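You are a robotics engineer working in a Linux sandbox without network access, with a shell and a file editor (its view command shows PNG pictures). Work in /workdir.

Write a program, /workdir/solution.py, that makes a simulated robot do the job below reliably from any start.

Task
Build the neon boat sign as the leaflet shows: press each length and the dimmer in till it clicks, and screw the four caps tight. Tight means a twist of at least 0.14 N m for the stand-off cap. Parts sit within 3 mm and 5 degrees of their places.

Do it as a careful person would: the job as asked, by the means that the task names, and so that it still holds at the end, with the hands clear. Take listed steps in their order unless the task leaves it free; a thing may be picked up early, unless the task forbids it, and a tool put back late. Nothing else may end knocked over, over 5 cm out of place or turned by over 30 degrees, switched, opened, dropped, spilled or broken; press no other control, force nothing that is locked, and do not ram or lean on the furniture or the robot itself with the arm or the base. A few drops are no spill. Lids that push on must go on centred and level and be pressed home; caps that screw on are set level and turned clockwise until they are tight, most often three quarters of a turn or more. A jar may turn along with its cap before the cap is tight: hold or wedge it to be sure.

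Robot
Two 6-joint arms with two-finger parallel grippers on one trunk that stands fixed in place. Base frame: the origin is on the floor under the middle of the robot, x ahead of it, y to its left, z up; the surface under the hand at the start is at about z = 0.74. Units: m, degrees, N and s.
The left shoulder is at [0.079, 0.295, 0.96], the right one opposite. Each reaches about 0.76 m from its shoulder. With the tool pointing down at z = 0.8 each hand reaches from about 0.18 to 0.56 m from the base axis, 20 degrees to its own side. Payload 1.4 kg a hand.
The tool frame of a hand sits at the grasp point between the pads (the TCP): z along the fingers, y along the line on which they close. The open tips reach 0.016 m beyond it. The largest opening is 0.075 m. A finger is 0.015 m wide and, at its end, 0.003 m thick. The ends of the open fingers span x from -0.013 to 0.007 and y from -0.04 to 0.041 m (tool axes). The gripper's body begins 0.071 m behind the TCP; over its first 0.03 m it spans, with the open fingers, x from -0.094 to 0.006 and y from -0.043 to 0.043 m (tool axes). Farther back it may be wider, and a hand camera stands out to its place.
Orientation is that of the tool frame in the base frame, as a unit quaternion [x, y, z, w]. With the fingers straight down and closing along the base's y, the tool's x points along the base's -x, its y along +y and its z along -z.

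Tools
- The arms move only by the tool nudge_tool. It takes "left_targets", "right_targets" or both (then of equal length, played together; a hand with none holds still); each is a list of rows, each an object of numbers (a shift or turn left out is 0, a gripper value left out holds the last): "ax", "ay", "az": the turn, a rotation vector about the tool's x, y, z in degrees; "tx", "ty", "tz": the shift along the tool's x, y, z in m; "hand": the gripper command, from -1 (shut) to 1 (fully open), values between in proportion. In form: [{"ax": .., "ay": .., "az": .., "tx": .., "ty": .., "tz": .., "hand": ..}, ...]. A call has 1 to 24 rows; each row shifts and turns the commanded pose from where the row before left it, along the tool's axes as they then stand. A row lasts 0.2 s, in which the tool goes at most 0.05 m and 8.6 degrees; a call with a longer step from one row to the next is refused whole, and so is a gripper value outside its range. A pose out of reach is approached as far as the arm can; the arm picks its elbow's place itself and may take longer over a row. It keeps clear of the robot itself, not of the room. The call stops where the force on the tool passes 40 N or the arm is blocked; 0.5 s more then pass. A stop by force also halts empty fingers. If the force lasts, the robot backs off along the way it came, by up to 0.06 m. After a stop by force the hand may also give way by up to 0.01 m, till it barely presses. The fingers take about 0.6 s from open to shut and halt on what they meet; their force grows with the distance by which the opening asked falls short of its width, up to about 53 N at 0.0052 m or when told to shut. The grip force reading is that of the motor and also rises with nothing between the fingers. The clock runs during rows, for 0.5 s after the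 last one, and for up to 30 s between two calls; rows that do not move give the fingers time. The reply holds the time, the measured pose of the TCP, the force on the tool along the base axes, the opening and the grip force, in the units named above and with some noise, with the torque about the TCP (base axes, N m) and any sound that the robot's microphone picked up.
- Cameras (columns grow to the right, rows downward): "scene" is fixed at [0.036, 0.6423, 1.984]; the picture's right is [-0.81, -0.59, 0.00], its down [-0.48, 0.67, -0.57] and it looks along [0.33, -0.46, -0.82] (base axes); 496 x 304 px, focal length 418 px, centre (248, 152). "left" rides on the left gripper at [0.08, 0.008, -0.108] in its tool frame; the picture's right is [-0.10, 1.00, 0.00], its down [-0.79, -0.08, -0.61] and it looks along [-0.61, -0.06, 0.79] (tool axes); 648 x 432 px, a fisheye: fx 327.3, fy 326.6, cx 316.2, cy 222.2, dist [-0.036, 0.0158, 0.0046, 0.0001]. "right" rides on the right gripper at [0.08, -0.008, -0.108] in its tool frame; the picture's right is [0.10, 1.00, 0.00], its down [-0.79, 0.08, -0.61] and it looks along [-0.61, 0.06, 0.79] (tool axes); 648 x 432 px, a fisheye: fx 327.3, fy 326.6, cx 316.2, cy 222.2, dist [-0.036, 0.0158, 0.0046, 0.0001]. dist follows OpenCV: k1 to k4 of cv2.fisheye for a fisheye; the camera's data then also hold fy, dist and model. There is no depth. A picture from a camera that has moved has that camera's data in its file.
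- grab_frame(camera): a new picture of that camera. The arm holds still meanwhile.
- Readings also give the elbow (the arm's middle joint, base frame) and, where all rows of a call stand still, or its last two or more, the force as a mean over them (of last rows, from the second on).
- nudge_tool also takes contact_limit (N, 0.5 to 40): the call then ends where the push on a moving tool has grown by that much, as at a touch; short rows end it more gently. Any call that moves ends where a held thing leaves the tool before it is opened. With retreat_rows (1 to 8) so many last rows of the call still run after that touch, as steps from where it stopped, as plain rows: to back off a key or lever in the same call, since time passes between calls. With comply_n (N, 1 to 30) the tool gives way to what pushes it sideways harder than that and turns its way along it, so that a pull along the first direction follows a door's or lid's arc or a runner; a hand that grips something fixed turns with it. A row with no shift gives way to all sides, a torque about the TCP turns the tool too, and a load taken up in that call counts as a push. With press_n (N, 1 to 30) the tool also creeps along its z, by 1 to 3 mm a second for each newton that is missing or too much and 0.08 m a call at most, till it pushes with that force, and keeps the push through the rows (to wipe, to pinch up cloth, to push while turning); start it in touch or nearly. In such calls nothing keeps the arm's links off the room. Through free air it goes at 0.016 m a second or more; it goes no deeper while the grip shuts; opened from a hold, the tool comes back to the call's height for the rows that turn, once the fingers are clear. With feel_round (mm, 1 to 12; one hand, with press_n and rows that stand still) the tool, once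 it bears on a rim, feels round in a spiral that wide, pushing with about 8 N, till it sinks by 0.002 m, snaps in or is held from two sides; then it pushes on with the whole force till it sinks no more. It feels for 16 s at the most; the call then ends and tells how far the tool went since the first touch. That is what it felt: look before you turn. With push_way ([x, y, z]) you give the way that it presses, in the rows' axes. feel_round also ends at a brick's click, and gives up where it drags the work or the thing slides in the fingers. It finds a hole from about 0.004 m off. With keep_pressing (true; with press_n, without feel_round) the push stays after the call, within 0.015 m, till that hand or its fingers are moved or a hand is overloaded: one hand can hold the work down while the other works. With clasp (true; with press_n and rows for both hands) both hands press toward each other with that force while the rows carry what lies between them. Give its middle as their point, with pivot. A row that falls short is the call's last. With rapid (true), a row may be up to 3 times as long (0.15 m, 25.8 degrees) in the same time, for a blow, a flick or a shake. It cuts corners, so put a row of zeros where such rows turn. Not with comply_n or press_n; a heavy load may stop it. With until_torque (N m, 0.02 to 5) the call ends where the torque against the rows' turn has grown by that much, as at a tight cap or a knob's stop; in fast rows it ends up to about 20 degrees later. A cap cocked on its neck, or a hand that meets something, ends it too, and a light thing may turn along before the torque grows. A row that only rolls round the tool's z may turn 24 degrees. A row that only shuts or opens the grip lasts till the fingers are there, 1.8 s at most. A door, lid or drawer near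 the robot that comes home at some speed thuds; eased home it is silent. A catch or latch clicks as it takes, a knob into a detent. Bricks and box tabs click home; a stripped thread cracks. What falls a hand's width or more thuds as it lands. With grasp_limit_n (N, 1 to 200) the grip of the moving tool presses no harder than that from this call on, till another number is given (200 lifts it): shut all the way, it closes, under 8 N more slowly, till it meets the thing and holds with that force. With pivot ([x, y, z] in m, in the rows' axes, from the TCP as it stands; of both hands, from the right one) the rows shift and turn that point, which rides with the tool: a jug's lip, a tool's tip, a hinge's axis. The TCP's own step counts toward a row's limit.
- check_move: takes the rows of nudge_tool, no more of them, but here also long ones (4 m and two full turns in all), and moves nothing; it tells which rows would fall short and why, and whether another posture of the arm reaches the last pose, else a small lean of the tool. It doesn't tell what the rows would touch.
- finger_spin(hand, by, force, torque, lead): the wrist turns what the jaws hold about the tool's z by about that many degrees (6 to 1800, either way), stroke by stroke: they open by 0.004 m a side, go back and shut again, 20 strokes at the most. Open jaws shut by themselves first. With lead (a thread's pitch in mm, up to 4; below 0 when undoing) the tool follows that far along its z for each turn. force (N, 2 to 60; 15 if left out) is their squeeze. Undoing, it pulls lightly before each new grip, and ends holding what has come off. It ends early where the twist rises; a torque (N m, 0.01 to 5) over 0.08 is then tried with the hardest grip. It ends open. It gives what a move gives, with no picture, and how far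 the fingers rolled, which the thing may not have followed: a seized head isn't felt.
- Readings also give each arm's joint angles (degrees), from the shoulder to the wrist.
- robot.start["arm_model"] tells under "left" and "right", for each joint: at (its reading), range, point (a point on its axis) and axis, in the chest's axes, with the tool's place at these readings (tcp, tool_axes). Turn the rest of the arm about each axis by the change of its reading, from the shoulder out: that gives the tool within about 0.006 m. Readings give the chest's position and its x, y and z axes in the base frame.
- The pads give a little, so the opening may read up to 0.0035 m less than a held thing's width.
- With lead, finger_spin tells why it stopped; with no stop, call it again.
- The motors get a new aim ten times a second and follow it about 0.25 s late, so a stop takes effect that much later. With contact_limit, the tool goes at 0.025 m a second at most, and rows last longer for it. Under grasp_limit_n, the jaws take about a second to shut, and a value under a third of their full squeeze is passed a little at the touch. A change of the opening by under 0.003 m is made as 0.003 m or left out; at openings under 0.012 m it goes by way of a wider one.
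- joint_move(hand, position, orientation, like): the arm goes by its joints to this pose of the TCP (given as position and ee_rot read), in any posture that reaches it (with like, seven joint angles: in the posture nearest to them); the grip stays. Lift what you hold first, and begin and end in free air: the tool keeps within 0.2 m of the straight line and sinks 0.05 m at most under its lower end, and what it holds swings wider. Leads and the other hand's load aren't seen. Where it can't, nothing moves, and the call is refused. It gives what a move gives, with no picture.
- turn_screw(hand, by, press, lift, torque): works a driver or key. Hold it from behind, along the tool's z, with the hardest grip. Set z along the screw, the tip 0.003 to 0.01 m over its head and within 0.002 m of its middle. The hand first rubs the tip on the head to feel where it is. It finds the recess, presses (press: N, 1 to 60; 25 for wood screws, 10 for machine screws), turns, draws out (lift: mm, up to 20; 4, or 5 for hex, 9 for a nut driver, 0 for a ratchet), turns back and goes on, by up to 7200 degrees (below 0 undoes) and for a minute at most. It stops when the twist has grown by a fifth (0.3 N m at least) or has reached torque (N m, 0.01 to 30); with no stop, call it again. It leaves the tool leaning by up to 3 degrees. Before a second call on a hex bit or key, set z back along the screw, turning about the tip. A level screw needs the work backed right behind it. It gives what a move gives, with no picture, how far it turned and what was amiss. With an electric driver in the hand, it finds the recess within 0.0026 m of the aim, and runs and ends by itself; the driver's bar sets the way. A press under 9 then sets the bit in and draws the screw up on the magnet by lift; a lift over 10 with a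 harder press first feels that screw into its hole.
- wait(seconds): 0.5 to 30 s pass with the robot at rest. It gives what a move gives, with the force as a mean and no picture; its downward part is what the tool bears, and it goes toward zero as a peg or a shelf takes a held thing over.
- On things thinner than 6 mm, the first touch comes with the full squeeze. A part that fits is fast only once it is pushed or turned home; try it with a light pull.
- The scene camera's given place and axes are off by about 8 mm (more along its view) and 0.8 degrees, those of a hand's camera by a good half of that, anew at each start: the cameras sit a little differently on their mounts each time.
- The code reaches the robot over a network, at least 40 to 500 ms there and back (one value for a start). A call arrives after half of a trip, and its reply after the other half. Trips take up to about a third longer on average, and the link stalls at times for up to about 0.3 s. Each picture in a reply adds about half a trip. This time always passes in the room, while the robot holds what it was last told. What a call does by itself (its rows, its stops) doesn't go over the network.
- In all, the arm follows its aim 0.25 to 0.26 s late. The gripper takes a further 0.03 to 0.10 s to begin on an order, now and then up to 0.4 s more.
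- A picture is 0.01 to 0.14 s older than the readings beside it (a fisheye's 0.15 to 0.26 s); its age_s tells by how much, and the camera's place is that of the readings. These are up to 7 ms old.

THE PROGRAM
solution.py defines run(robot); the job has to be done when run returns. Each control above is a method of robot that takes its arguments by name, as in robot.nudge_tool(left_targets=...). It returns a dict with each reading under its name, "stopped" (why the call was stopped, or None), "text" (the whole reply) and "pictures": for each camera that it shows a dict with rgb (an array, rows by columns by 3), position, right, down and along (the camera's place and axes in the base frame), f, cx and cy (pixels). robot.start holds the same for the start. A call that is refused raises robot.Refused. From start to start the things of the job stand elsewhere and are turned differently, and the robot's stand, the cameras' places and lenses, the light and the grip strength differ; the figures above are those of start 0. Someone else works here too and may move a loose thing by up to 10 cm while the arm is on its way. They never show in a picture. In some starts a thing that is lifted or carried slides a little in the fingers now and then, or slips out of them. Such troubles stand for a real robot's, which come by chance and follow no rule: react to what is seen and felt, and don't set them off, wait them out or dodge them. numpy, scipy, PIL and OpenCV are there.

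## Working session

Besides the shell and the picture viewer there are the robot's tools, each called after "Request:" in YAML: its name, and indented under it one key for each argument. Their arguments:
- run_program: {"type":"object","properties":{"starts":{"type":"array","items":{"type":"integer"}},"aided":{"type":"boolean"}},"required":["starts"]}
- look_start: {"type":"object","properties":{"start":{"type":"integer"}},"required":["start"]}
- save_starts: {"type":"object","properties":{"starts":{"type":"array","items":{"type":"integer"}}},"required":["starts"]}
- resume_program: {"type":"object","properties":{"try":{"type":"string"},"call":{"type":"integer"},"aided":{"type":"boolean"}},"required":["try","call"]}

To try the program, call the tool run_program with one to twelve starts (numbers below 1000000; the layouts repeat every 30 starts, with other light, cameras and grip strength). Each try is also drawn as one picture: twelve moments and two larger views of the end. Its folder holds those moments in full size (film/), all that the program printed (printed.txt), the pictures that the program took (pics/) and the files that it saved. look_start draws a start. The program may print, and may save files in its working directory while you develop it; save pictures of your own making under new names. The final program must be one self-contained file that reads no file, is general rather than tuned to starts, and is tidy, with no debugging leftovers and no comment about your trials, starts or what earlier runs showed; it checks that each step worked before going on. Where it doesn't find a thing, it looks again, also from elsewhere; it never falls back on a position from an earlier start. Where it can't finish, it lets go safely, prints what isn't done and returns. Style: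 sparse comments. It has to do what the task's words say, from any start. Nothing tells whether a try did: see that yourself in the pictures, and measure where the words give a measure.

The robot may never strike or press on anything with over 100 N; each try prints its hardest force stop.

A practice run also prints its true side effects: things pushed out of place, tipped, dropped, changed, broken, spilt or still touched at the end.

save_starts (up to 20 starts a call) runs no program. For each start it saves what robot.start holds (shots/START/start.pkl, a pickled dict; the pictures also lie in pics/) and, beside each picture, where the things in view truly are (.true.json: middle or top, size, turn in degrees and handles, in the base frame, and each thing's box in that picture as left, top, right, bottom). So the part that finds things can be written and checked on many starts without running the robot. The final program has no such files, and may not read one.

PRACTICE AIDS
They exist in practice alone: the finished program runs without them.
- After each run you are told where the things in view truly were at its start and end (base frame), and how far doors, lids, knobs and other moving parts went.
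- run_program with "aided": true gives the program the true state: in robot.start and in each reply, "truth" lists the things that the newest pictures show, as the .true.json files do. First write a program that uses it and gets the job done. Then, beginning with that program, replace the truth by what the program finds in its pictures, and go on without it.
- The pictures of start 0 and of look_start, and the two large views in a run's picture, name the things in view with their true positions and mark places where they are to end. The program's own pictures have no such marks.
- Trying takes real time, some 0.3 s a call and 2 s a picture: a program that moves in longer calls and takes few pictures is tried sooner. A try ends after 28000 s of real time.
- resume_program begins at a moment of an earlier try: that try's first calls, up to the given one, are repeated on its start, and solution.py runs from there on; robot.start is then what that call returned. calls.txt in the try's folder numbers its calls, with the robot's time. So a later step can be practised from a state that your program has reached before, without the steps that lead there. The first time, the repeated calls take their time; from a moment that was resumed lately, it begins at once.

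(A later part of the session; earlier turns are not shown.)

```bash
cd /workdir; for s in 0 4 7 11 13 17 19 22 26 15 20 16; do echo "== $s"; grep -E "^(MOVE|TROUBLE|TOP|LOST|END|Trace)|PRESSED" runs/031_start$s/log.txt | sed -E 's/ from \[[^]]*\] to \[[^]]*\]//; s/ call [0-9]+//; s/None //; s/ +/ /g' | cut -c1-125 | awk '/PRESSED/{printf " =>%s", $(NF>4?NF-2:NF);next}{printf "\n%s",$0}END{print ""}'; done
```

```text
== 0

MOVE mast left cost 1.4 seat hold [10.08 -0. 19.56] tilt 24 t 97.4 =>True
MOVE pennant left cost 7.0 carry [ 0.32 -0.05] hold [19.31 1.26 18.53] tilt 47 t 156.3
TROUBLE the pennant has moved 
MOVE pennant left cost 9.2 carry [ 0.32 -0.05] hold [19.03 2.02 17.8 ] tilt 47 t 166.2
TROUBLE the pennant does not lie where it was seen 
MOVE pennant left cost 11.9 rake [0.05 0.05] hold [ 12.86 -14.04 12.98] tilt 57 t 175.5
MOVE pennant left cost 12.6 rake [0.05 0.05] hold [ 13.58 -10.03 14.68] tilt 57 t 204.0
MOVE pennant left cost 13.8 rake [0.05 0.05] hold [15.76 -9.74 12.98] tilt 57 t 230.8
MOVE pennant left cost 13.9 rake [0.06 0.06] hold [ 9.71 4.77 12.98] tilt 57 t 259.1
MOVE pennant left cost 13.9 rake [0.05 0.04] hold [-16.14 3.99 12.98] tilt 57 t 287.8
MOVE pennant left cost 11.1 rake [0.05 0.04] hold [ 1.74 -8.32 16.11] tilt 57 t 314.5
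MOVE pennant left cost 8.2 carry [ 0.32 -0.05] hold [18.87 -0. 18.18] tilt 44 t 338.5
MOVE pennant left cost 0.1 roll hold [-6.4 -2.41 28.75] tilt 8 t 383.4
MOVE pennant left cost 8.4 carry [0.39 0.19] hold [-3.45 -0. 18.5 ] tilt 0 t 406.0
MOVE pennant right cost 4.7 seat hold [ 0. 6.57 23.81] tilt 41 t 432.3 =>False
TOP pennant right poke 0.0 [ 6.34 -3.64 31.27] cost 3.0 tilt 41 t 480.4 =>True
MOVE short gleam left cost 0.1 roll hold [ 2.93 -2.27 29.72] tilt 14 t 509.9
MOVE short gleam left cost 3.6 seat hold [-16.08 0. 19.56] tilt 24 t 529.9 =>False
TOP short gleam right poke 0.0 [-0.47 0.82 31. ] cost 0.1 tilt 0 t 590.9 =>True
MOVE dimmer left cost 1.7 seat hold [15.23 -0. 19.4 ] tilt 12 t 607.9 =>True
END 654.2 [('mast', 'seated'), ('pennant', 'seated'), ('short gleam', 'seated'), ('dimmer', 'seated')]
== 4

MOVE mast left cost 1.2 seat hold [ 4.08 -0. 19.56] tilt 24 t 86.7 =>False =>False
TOP mast left poke 0.0 [-2.51 0.42 32.22] cost 1.2 tilt 24 t 196.8 =>True
MOVE pennant left cost 0.2 roll hold [ 6.4 -2.41 28.75] tilt 8 t 221.0
MOVE pennant left cost 6.3 seat hold [ 0. 7.31 23.1 ] tilt 47 t 239.2 =>False
TOP pennant right poke 0.0 [ 3.67 -2.9 31.9 ] cost 2.9 tilt 33 t 291.4 =>True
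MOVE short gleam left cost 0.2 roll hold [-6.4 -2.41 28.75] tilt 8 t 322.0
MOVE short gleam left cost 2.9 seat hold [18.08 -0. 19.56] tilt 24 t 347.5 =>True
MOVE gull right cost 3.7 seat hold [-7.19 -3.36 22.86] tilt 24 t 389.5 =>True
MOVE gull right cost 3.9 seat hold [-6. -4.13 22.49] tilt 33 t 426.8 =>False
TOP gull right poke 0.018 [-0. -4.5 31.9] cost 1.9 tilt 33 t 469.3 =>True
END 484.0 [('mast', 'seated'), ('pennant', 'seated'), ('short gleam', 'seated'), ('gull', 'seated'), ('gull', 'seated')]
== 7

MOVE mast left cost 0.1 roll hold [-2.93 -2.27 29.72] tilt 14 t 98.7
MOVE mast left cost 1.1 seat hold [ 5.5 -0. 19.19] tilt 33 t 114.6 =>False
TROUBLE the mast does not go into its place 
MOVE mast left cost 2.6 seat hold [ 5.5 -0. 19.19] tilt 33 t 211.4 =>False
TOP mast left poke 0.0 [-5.14 1.14 31.9 ] cost 1.9 tilt 33 t 248.1 =>True
MOVE pennant left cost 0.1 roll hold [ 6.4 -2.41 28.75] tilt 8 t 269.8
MOVE pennant left cost 6.2 seat hold [ 0. 7.31 23.1 ] tilt 47 t 285.4 =>False
TOP pennant right poke 0.0 [ 6.34 -3.64 31.27] cost 3.1 tilt 41 t 334.1 =>True
MOVE short gleam left cost 0.1 roll hold [ 6.4 -2.41 28.75] tilt 8 t 361.8
TROUBLE the short gleam rests on another side than expected 
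MOVE short gleam left cost 2.3 roll hold [-0.66 -2.24 29.96] tilt 25 t 389.6
TROUBLE the short gleam rests on another side than expected 
MOVE short gleam left cost 6.5 carry [0.32 0.05] hold [ 0. 0.55 20.5 ] tilt 0 t 418.9
MOVE short gleam right cost 0.0 roll hold [ 6.4 -2.41 28.75] tilt 8 t 453.6
MOVE short gleam right cost 1.3 seat hold [ 9.77 0. 19.4 ] tilt 12 t 475.5 =>True
MOVE gull right cost 3.9 seat hold [ 6. -4.13 22.49] tilt 33 t 511.1 =>True
MOVE gull right cost 6.4 carry [ 0.46 -0.48] hold [16.1 2.4 18.5] tilt 0 t 542.3
MOVE gull right cost 4.0 seat hold [-6. -4.13 22.49] tilt 33 t 563.8 =>False
TOP gull right poke 0.018 [-0. -4.5 31.9] cost 2.0 tilt 33 t 597.5 =>True
END 614.7 [('mast', 'seated'), ('pennant', 'seated'), ('short gleam', 'seated'), ('gull', 'seated'), ('gull', 'seated')]
== 11

MOVE mast left cost 0.4 roll hold [-6.4 -2.41 28.75] tilt 8 t 97.5
MOVE mast left cost 1.6 seat hold [ 5.5 -0. 19.19] tilt 33 t 115.1 =>True
MOVE pennant left cost 0.2 roll hold [-2.93 -2.27 29.72] tilt 14 t 151.3
MOVE pennant left cost 5.8 seat hold [-0. -7.31 23.1 ] tilt 47 t 165.2 =>True
MOVE short gleam left cost 0.2 roll hold [ 6.4 -2.41 28.75] tilt 8 t 202.3
MOVE short gleam left cost 2.9 seat hold [-18.08 0. 19.56] tilt 24 t 220.0 =>True
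MOVE gull right cost 3.9 seat hold [-6. -4.13 22.49] tilt 33 t 286.0 =>True
MOVE gull right cost 7.2 carry [ 0.56 -0.46] hold [20.85 5.47 19.4 ] tilt 12 t 334.7
TROUBLE the fingers do not get round the gull 
MOVE gull right cost 8.2 carry [ 0.56 -0.46] hold [17.35 3.21 18.89] tilt 37 t 352.4
MOVE gull right cost 5.9 seat hold [-4.47 -5.11 21.1 ] tilt 47 t 373.4 =>True
END 403.7 [('mast', 'seated'), ('pennant', 'seated'), ('short gleam', 'seated'), ('gull', 'seated'), ('gull', 'seated')]
== 13

MOVE mast left cost 1.2 seat hold [ 4.08 -0. 19.56] tilt 24 t 83.6 =>False
TOP mast left poke 0.0 [-2.51 0.42 32.22] cost 1.2 tilt 24 t 136.5 =>True
MOVE pennant left cost 0.1 roll hold [ 6.4 -2.41 28.75] tilt 8 t 158.2
MOVE pennant left cost 5.8 seat hold [ 0. 7.31 23.1 ] tilt 47 t 173.2 =>False
TOP pennant right poke 0.0 [ 3.67 -2.9 31.9 ] cost 2.6 tilt 33 t 222.1 =>True
MOVE short gleam right cost 0.1 roll hold [-2.93 -2.27 29.72] tilt 14 t 245.5
TROUBLE the short gleam rests on another side than expected 
MOVE short gleam left cost 1.9 roll hold [-2.93 -2.27 29.72] tilt 14 t 284.8
MOVE short gleam right cost 2.0 seat hold [14.55 -0. 18.5 ] tilt 0 t 299.9 =>True
MOVE dimmer left cost 1.5 seat hold [15.23 -0. 19.4 ] tilt 12 t 344.4
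TROUBLE the dimmer cannot be seated from this grip 
MOVE dimmer left cost 1.8 seat hold [-5.5 -0. 19.19] tilt 33 t 376.0 =>False
TOP dimmer left poke 0.034 [-2.08 0.66 32.22] cost 1.6 tilt 24 t 416.8 =>True
END 433.4 [('mast', 'seated'), ('pennant', 'seated'), ('short gleam', 'seated'), ('dimmer', 'seated')]
== 17

MOVE mast left cost 1.4 seat hold [ 5.5 -0. 19.19] tilt 33 t 92.1 =>False
TOP mast left poke 0.0 [-4.56 2.15 31.9 ] cost 1.9 tilt 33 t 148.3 =>True
MOVE pennant left cost 0.1 roll hold [-6.4 -2.41 28.75] tilt 8 t 169.7
MOVE pennant left cost 6.2 seat hold [ 0. 7.31 23.1 ] tilt 47 t 184.9 =>False
TOP pennant right poke 0.0 [ 2.98 -5.58 31.27] cost 3.2 tilt 41 t 239.8 =>True
MOVE horizon right cost 6.3 carry [ 0.34 -0.55] hold [52.87 1.31 18.9 ] tilt 44 t 359.1
MOVE horizon right cost 0.1 roll hold [-6.4 -2.41 28.75] tilt 8 t 392.1
MOVE horizon right cost 0.5 seat hold [-1.77 -0. 19.4 ] tilt 12 t 411.7 =>True
MOVE deck line left cost 8.7 rake [ 0. -0.06] hold [ 5.36 11.67 16.79] tilt 44 t 458.6
MOVE deck line left cost 4.5 carry [0.42 0.24] hold [38.02 -0. 18.89] tilt 37 t 480.6
MOVE deck line left cost 0.2 roll hold [-6.4 -2.41 28.75] tilt 8 t 511.7
MOVE deck line left cost 0.4 seat hold [ 2.23 -0. 19.4 ] tilt 12 t 529.7 =>True
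END 564.6 [('deck line', 'seated'), ('mast', 'seated'), ('pennant', 'seated'), ('horizon', 'seated')]
== 19

MOVE horizon right cost 9.4 rake [ 0.05 -0.04] hold [ 7.79 15.31 15.74] tilt 51 t 247.2
MOVE horizon right cost 9.3 rake [ 0.04 -0.05] hold [ 0.56 11.65 17.07] tilt 51 t 273.6
MOVE horizon right cost 8.8 rake [-0.05 0.04] hold [ -4.62 -14.56 17.07] tilt 51 t 300.7
TROUBLE the horizon does not lie where it was seen 
MOVE horizon right cost 8.8 rake [-0.03 0.05] hold [ 11.63 -11.46 17.07] tilt 51 t 317.2
MOVE horizon right cost 7.4 carry [ 0.3 -0.02] hold [-19.6 1.22 18.11] tilt 50 t 344.2
MOVE horizon left cost 0.1 roll hold [-6.4 -2.41 28.75] tilt 8 t 374.2
MOVE horizon right cost 0.6 seat hold [ 3.45 0. 18.5 ] tilt 0 t 398.4 =>True
MOVE mast right cost 0.6 seat hold [-4.08 0. 19.56] tilt 24 t 431.6 =>True
MOVE pennant left cost 0.1 roll hold [-6.4 -2.41 28.75] tilt 8 t 471.6
TROUBLE the pennant rests on another side than expected 
MOVE pennant left cost 2.3 roll hold [ 0.66 -2.24 29.96] tilt 25 t 494.1
MOVE pennant left cost 6.6 carry [0.39 0.17] hold [ 8.08 -0. 19.56] tilt 24 t 520.3
MOVE pennant right cost 3.3 seat hold [ 0. 4.08 24.86] tilt 24 t 546.4 =>False
TOP pennant right poke 0.0 [ 2.33 -0.57 32.22] cost 1.1 tilt 24 t 596.5 =>False
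TROUBLE the pennant does not click 
TOP pennant right poke 0.0 [ 1.89 -0.65 32.22] cost 3.7 tilt 24 t 619.1 =>False
TROUBLE the pennant does not click 
TOP pennant right poke 0.0 [-1.49 -0.42 32.22] cost 6.9 tilt 24 t 644.6 =>False
TROUBLE the pennant does not click 
END 661.2 [('mast', 'seated'), ('pennant', 'loose'), ('horizon', 'seated')]
== 22

MOVE mast left cost 0.4 roll hold [ 6.4 -2.41 28.75] tilt 8 t 97.0
TROUBLE stopped in row 5 (left hand): the force on the tool passed its limit at 40 N (the readings are from after the stop); 
MOVE mast left cost 4.5 carry [0.32 0.14] hold [ 0.55 -0. 18.5 ] tilt 0 t 115.5
MOVE mast right cost 0.6 seat hold [-4.08 0. 19.56] tilt 24 t 147.1 =>False
TOP mast right poke 0.0 [-2.62 -0.23 32.22] cost 1.1 tilt 24 t 197.8 =>True
MOVE long gleam left cost 4.8 carry [ 0.32 -0.05] hold [-30.02 0. 18.89] tilt 37 t 227.3
MOVE pennant left cost 10.5 rake [ 0.03 -0.06] hold [17.14 10.81 15.74] tilt 51 t 260.3
TROUBLE a pose is out of reach 
MOVE pennant left cost 11.9 rake [ 0.04 -0.06] hold [ 5.33 5.07 14.68] tilt 57 t 271.7
TROUBLE the pennant has moved 
MOVE pennant left cost 15.9 rake [ 0.03 -0.07] hold [18.84 1.72 14.68] tilt 57 t 275.8
TROUBLE the pennant has moved 
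MOVE pennant left cost 13.6 rake [ 0.01 -0.06] hold [-5.9 5.55 14.68] tilt 57 t 289.0
MOVE pennant left cost 6.6 carry [ 0.34 -0.12] hold [ 1.02 -6.87 21.41] tilt 44 t 313.7
MOVE pennant right cost 0.3 roll hold [-2.93 -4.7 28.98] tilt 12 t 357.3
MOVE pennant right cost 4.3 seat hold [-0. -5.5 24.49] tilt 33 t 383.5 =>False
TOP pennant right poke 0.0 [ 1.42 -3.3 31.9 ] cost 2.1 tilt 33 t 424.9 =>True
MOVE short gleam left cost 0.3 roll hold [ 6.4 -2.41 28.75] tilt 8 t 458.2
MOVE short gleam left cost 5.4 carry [0.34 0.07] hold [ 1.45 0. 18.5 ] tilt 0 t 480.9
MOVE short gleam right cost 2.0 seat hold [-11.77 -0. 19.4 ] tilt 12 t 512.9 =>True
MOVE dimmer left cost 2.6 seat hold [17.57 -0. 18.51] tilt 41 t 552.9 =>False
TOP dimmer right poke 0.034 [-2.08 -7.34 30.59] cost 3.9 tilt 47 t 614.9 =>True
END 629.4 [('mast', 'seated'), ('pennant', 'seated'), ('short gleam', 'seated'), ('dimmer', 'seated')]
== 26

MOVE dimmer left cost 10.9 carry [0.44 0.43] hold [ 2.36 13.99 23.28] tilt 41 t 103.4
MOVE dimmer left cost 1.9 seat hold [17.08 -0. 19.56] tilt 24 t 151.5 =>True
MOVE mast left cost 0.4 roll hold [ 6.4 -2.41 28.75] tilt 8 t 203.2
MOVE mast left cost 2.4 seat hold [-6.57 0. 18.51] tilt 41 t 220.9 =>False =>False
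TROUBLE the mast does not lie in its place 
MOVE mast right cost 4.5 carry [ 0.51 -0.5 ] hold [-4.08 0. 19.56] tilt 24 t 300.1
MOVE mast right cost 0.7 seat hold [-4.08 0. 19.56] tilt 24 t 331.5 =>True
MOVE pennant right cost 0.1 roll hold [ 6.4 -2.41 28.75] tilt 8 t 380.2
MOVE pennant right cost 4.2 seat hold [-0. -5.5 24.49] tilt 33 t 404.3 =>True
MOVE long gleam left cost 11.5 rake [-0.01 0.05] hold [ -4.5 -15.47 16.79] tilt 44 t 442.9
TROUBLE the long gleam rests on another side than expected 
MOVE long gleam left cost 8.3 rake [0. 0.06] hold [ 5.54 -11.58 16.79] tilt 44 t 457.8
MOVE long gleam left cost 9.3 rake [-0.01 0.03] hold [ 4.16 -12.31 17.96] tilt 44 t 482.6
MOVE long gleam left cost 2.4 roll hold [-9.77 0.52 30.34] tilt 29 t 510.9
MOVE long gleam left cost 7.2 carry [0.32 0.02] hold [10.23 3.15 20.63] tilt 18 t 537.1
MOVE long gleam right cost 0.5 seat hold [-2.23 0. 19.4 ] tilt 12 t 564.5 =>False =>True
END 630.9 [('mast', 'seated'), ('pennant', 'seated'), ('long gleam', 'seated'), ('dimmer', 'seated')]
== 15

MOVE sun right cost 15.2 carry [ 0.54 -0.41] hold [-38.26 -19.22 20.66] tilt 53 t 84.0
MOVE sun right cost 1.1 seat hold [-7.18 19.37 19.4 ] tilt 12 t 118.0 =>True
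MOVE mast right cost 0.4 seat hold [-4.08 0. 19.56] tilt 24 t 142.5 =>True
MOVE pennant left cost 0.1 roll hold [-6.4 -2.41 28.75] tilt 8 t 178.8
MOVE pennant left cost 5.2 carry [0.32 0.07] hold [-3.45 -0. 18.5 ] tilt 0 t 196.5
MOVE pennant right cost 1.5 seat hold [-9.77 -0. 19.4 ] tilt 12 t 218.3 =>False =>True
MOVE short gleam left cost 0.1 roll hold [-6.4 -2.41 28.75] tilt 8 t 286.9
TROUBLE the short gleam rests on another side than expected 
MOVE short gleam left cost 2.3 roll hold [ 0.66 -2.24 29.96] tilt 25 t 306.0
MOVE short gleam left cost 4.3 seat hold [19.5 -0. 19.19] tilt 33 t 322.2 =>True
END 351.5 [('mast', 'seated'), ('pennant', 'seated'), ('sun', 'seated'), ('short gleam', 'seated')]
== 20

MOVE sun right cost 8.2 carry [0.51 0.19] hold [14.66 19.36 18. ] tilt 50 t 100.8
MOVE sun left cost 0.7 seat hold [ 1.23 20. 19.4 ] tilt 12 t 137.2 =>True
MOVE short gleam left cost 0.0 roll hold [ 6.4 -2.41 28.75] tilt 8 t 183.0
MOVE short gleam left cost 4.0 seat hold [-0. -4.08 24.86] tilt 24 t 200.9 =>True
MOVE mast right cost 0.1 roll hold [-2.93 -2.27 29.72] tilt 14 t 248.1
MOVE mast right cost 0.2 seat hold [ 2.23 -0. 19.4 ] tilt 12 t 277.1 =>True
MOVE pennant left cost 0.3 roll hold [-0.66 -2.24 29.96] tilt 25 t 325.7
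MOVE pennant left cost 2.3 seat hold [-18.08 0. 19.56] tilt 24 t 347.4 =>True
END 384.6 [('mast', 'seated'), ('pennant', 'seated'), ('sun', 'seated'), ('short gleam', 'seated')]
== 16

MOVE long gleam left cost 5.6 carry [ 0.3 -0.02] hold [-30.57 0. 18.51] tilt 41 t 106.0
MOVE long gleam left cost 0.1 roll hold [ 6.4 -2.41 28.75] tilt 8 t 143.1
MOVE long gleam right cost 0.6 seat hold [ 2.23 -0. 19.4 ] tilt 12 t 168.5 =>True
TROUBLE the short gleam does not lie where it was seen 
MOVE short gleam left cost 0.5 roll hold [ 6.4 -2.41 28.75] tilt 8 t 226.2
MOVE short gleam left cost 5.9 carry [0.3 0.05] hold [ 1.45 0. 18.5 ] tilt 0 t 241.5
MOVE short gleam right cost 1.8 seat hold [-11.77 -0. 19.4 ] tilt 12 t 264.4 =>True
MOVE gull right cost 4.9 seat hold [ 6.77 -3.63 21.81] tilt 41 t 306.9 =>True
MOVE gull right cost 8.4 carry [ 0.37 -0.67] hold [-25.54 6.77 18.79] tilt 44 t 340.9
MOVE gull right cost 4.0 seat hold [ 4.32 -5.21 22.49] tilt 33 t 364.1 =>True
MOVE pennant left cost 0.0 roll hold [ 6.4 -2.41 28.75] tilt 8 t 419.8
MOVE pennant right cost 3.8 seat hold [-0. -5.5 24.49] tilt 33 t 435.6 =>False
TOP pennant right poke 0.0 [ 3.67 -2.9 31.9 ] cost 1.9 tilt 33 t 484.4 =>True
END 499.9 [('pennant', 'seated'), ('long gleam', 'seated'), ('short gleam', 'seated'), ('gull', 'seated'), ('gull', 'seated')
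```

```bash
cd /workdir; ls; wc -l src/*; ls runs | tail -20; cat dev/x12.py; cat dev/build.py; cat dev/harness.py
```

```text
__pycache__
dev
pics
runs
shots
solution.py
src
start0
tmp
   177 src/10_geom.py
   171 src/20_shapes.py
   461 src/30_vision.py
   303 src/40_arm.py
   195 src/50_bench.py
   350 src/60_plan.py
   165 src/70_hands.py
   431 src/80_work.py
   113 src/85_caps.py
   171 src/90_job.py
  2537 total
030_start17
030_start19
030_start22
030_start26
030_start4
030_start5
030_start7
030_start9
031_start0
031_start11
031_start13
031_start15
031_start16
031_start17
031_start19
031_start20
031_start22
031_start26
031_start4
031_start7
_adv=Job.advance
class Enough(Exception): pass
def advance(job,places):
    if job.robot.time>2700 or open('log.txt').read().count('TROUBLE')>30: raise Enough
    if places[0].shape is not getattr(job,'ck_shape',None) or len(places)!=job.ck_n: checkpoint(job,'c%d'%job.robot.count)
    job.ck_shape,job.ck_n=places[0].shape,len(places)
    _adv(job,places)
Job.advance=advance
_survey=Job.survey
def survey(job):
    _survey(job);log('THINGS',[(t.shape.name,t.pose[:2,3].round(3).tolist()) for t in job.bench.things],'board',job.bench.board[:2,3],'%.0f'%yaw_of(job.bench.board))
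Job.survey=survey
_run=run
@guarded
def run(robot):
    log('key',round(robot.start['left_position'][0],4));spy=Spy(robot);_run(spy);log('END',spy.time,spy.count)
import sys,glob
s='\n\n'.join(open(f).read().rstrip()+'\n' for f in sorted(glob.glob('/workdir/src/*.py')))
if not sys.argv[1:]: s=''.join(l for l in s.splitlines(True) if not l.rstrip().endswith('#dbg'))
for f in sys.argv[1:]: s+='\n\n'+open(f).read()
open('/workdir/solution.py','w').write(s);compile(s,'s','exec');print(len(s.splitlines()),'lines')
import pickle,os,time,traceback,re
np.set_printoptions(precision=2,suppress=True,linewidth=200)
LOG=open('log.txt','w');SHOTS=[];LAST=[];CALLS=[]
S6=np.array([1000,1000,1000,57.3,57.3,57.3])
def log(*a): print(*a,file=LOG,flush=True)
class Spy:
    def __init__(s,robot,count=0): s._r=robot;s.start=robot.start;s.Refused=robot.Refused;s.count=count;s.truth=robot.start.get('truth');s.time=robot.start.get('time_s',0)
    def __getattr__(s,name):
        f=getattr(s._r,name)
        def call(**k):
            try: r=f(**k)
            except s.Refused as e: log('  REFUSED',name,str(e)[:300]);raise
            s.count+=1;s.time=r.get('time_s',s.time)
            if r.get('pictures'): s.truth=r.get('truth')
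            CALLS.append((s.count,name,k,{a:b for a,b in r.items() if a not in('pictures','truth')}))
            extra=[l for l in r['text'].splitlines() if not re.match(r'(time_s|left_|right_|chest|right joints|left joints|stops so far)',l)]
            if extra and name!='grab_frame': log('  #%d %s: %s'%(s.count,name,' | '.join(extra)[:400]))
            return r
        return call
_look=Arm.look
def look(arm):
    p=_look(arm);p.number=len(SHOTS);LAST[:]=[p]
    SHOTS.append(dict(call=arm.robot.count,hand=arm.hand,q=p.q,tool=p.tool,mount=p.mount,gain=arm.gain,width=arm.width,truth=arm.robot.truth,force=arm.force));return p
Arm.look=look
class _P(pickle.Pickler):
    def persistent_id(s,o):
        if isinstance(o,Spy): return 'robot'
        if isinstance(o,type) and globals().get(o.__name__) is o and o.__module__==Arm.__module__: return 'class '+o.__name__
def checkpoint(w,tag,*more):
    with open('ck_%s.pkl'%tag,'wb') as f: _P(f).dump((w.robot.count,w,more))
    log('checkpoint',tag,'call',w.robot.count,'t',w.robot.time)
def restore(robot,path):
    spy=Spy(robot) if robot else None
    class U(pickle.Unpickler):
        def persistent_load(s,i): return spy if i=='robot' else globals()[i[6:]]
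    count,w,more=U(open(path,'rb')).load()
    if spy: spy.count=count
    return (w,*more)
def true_of(robot,name):
    t=robot.truth;t=t['things'] if isinstance(t,dict) else t or []
    return [(x['centre'],x['yaw'],x.get('tilt')) for x in t if name in x['name']]
def guarded(f):
    def run(robot):
        pickle.dump({k:v for k,v in robot.start.items() if k!='pictures'},open('start.pkl','wb'))
        try: f(robot)
        except Exception: s=traceback.format_exc();log(s);print(s[-600:])
        finally: pickle.dump((SHOTS,CALLS),open('calls.pkl','wb'))
    return run
def cap_height(job,board,place):
    p=LAST[0];g=board@place.seat;f=fit_shape([p],place.shape,g,(.0002,.0002,.004,1,1,1),(8,5,3,3))
    return 'pic %d h %.1f (%.2f)'%(p.number,1000*(inv(g)@f.pose)[2,3],f.share)
def probe(*a): pass
def groups(job):
    out={}
    for p in job.bench.places: out.setdefault(p.shape,[]).append(p)
    return list(out.values())
```

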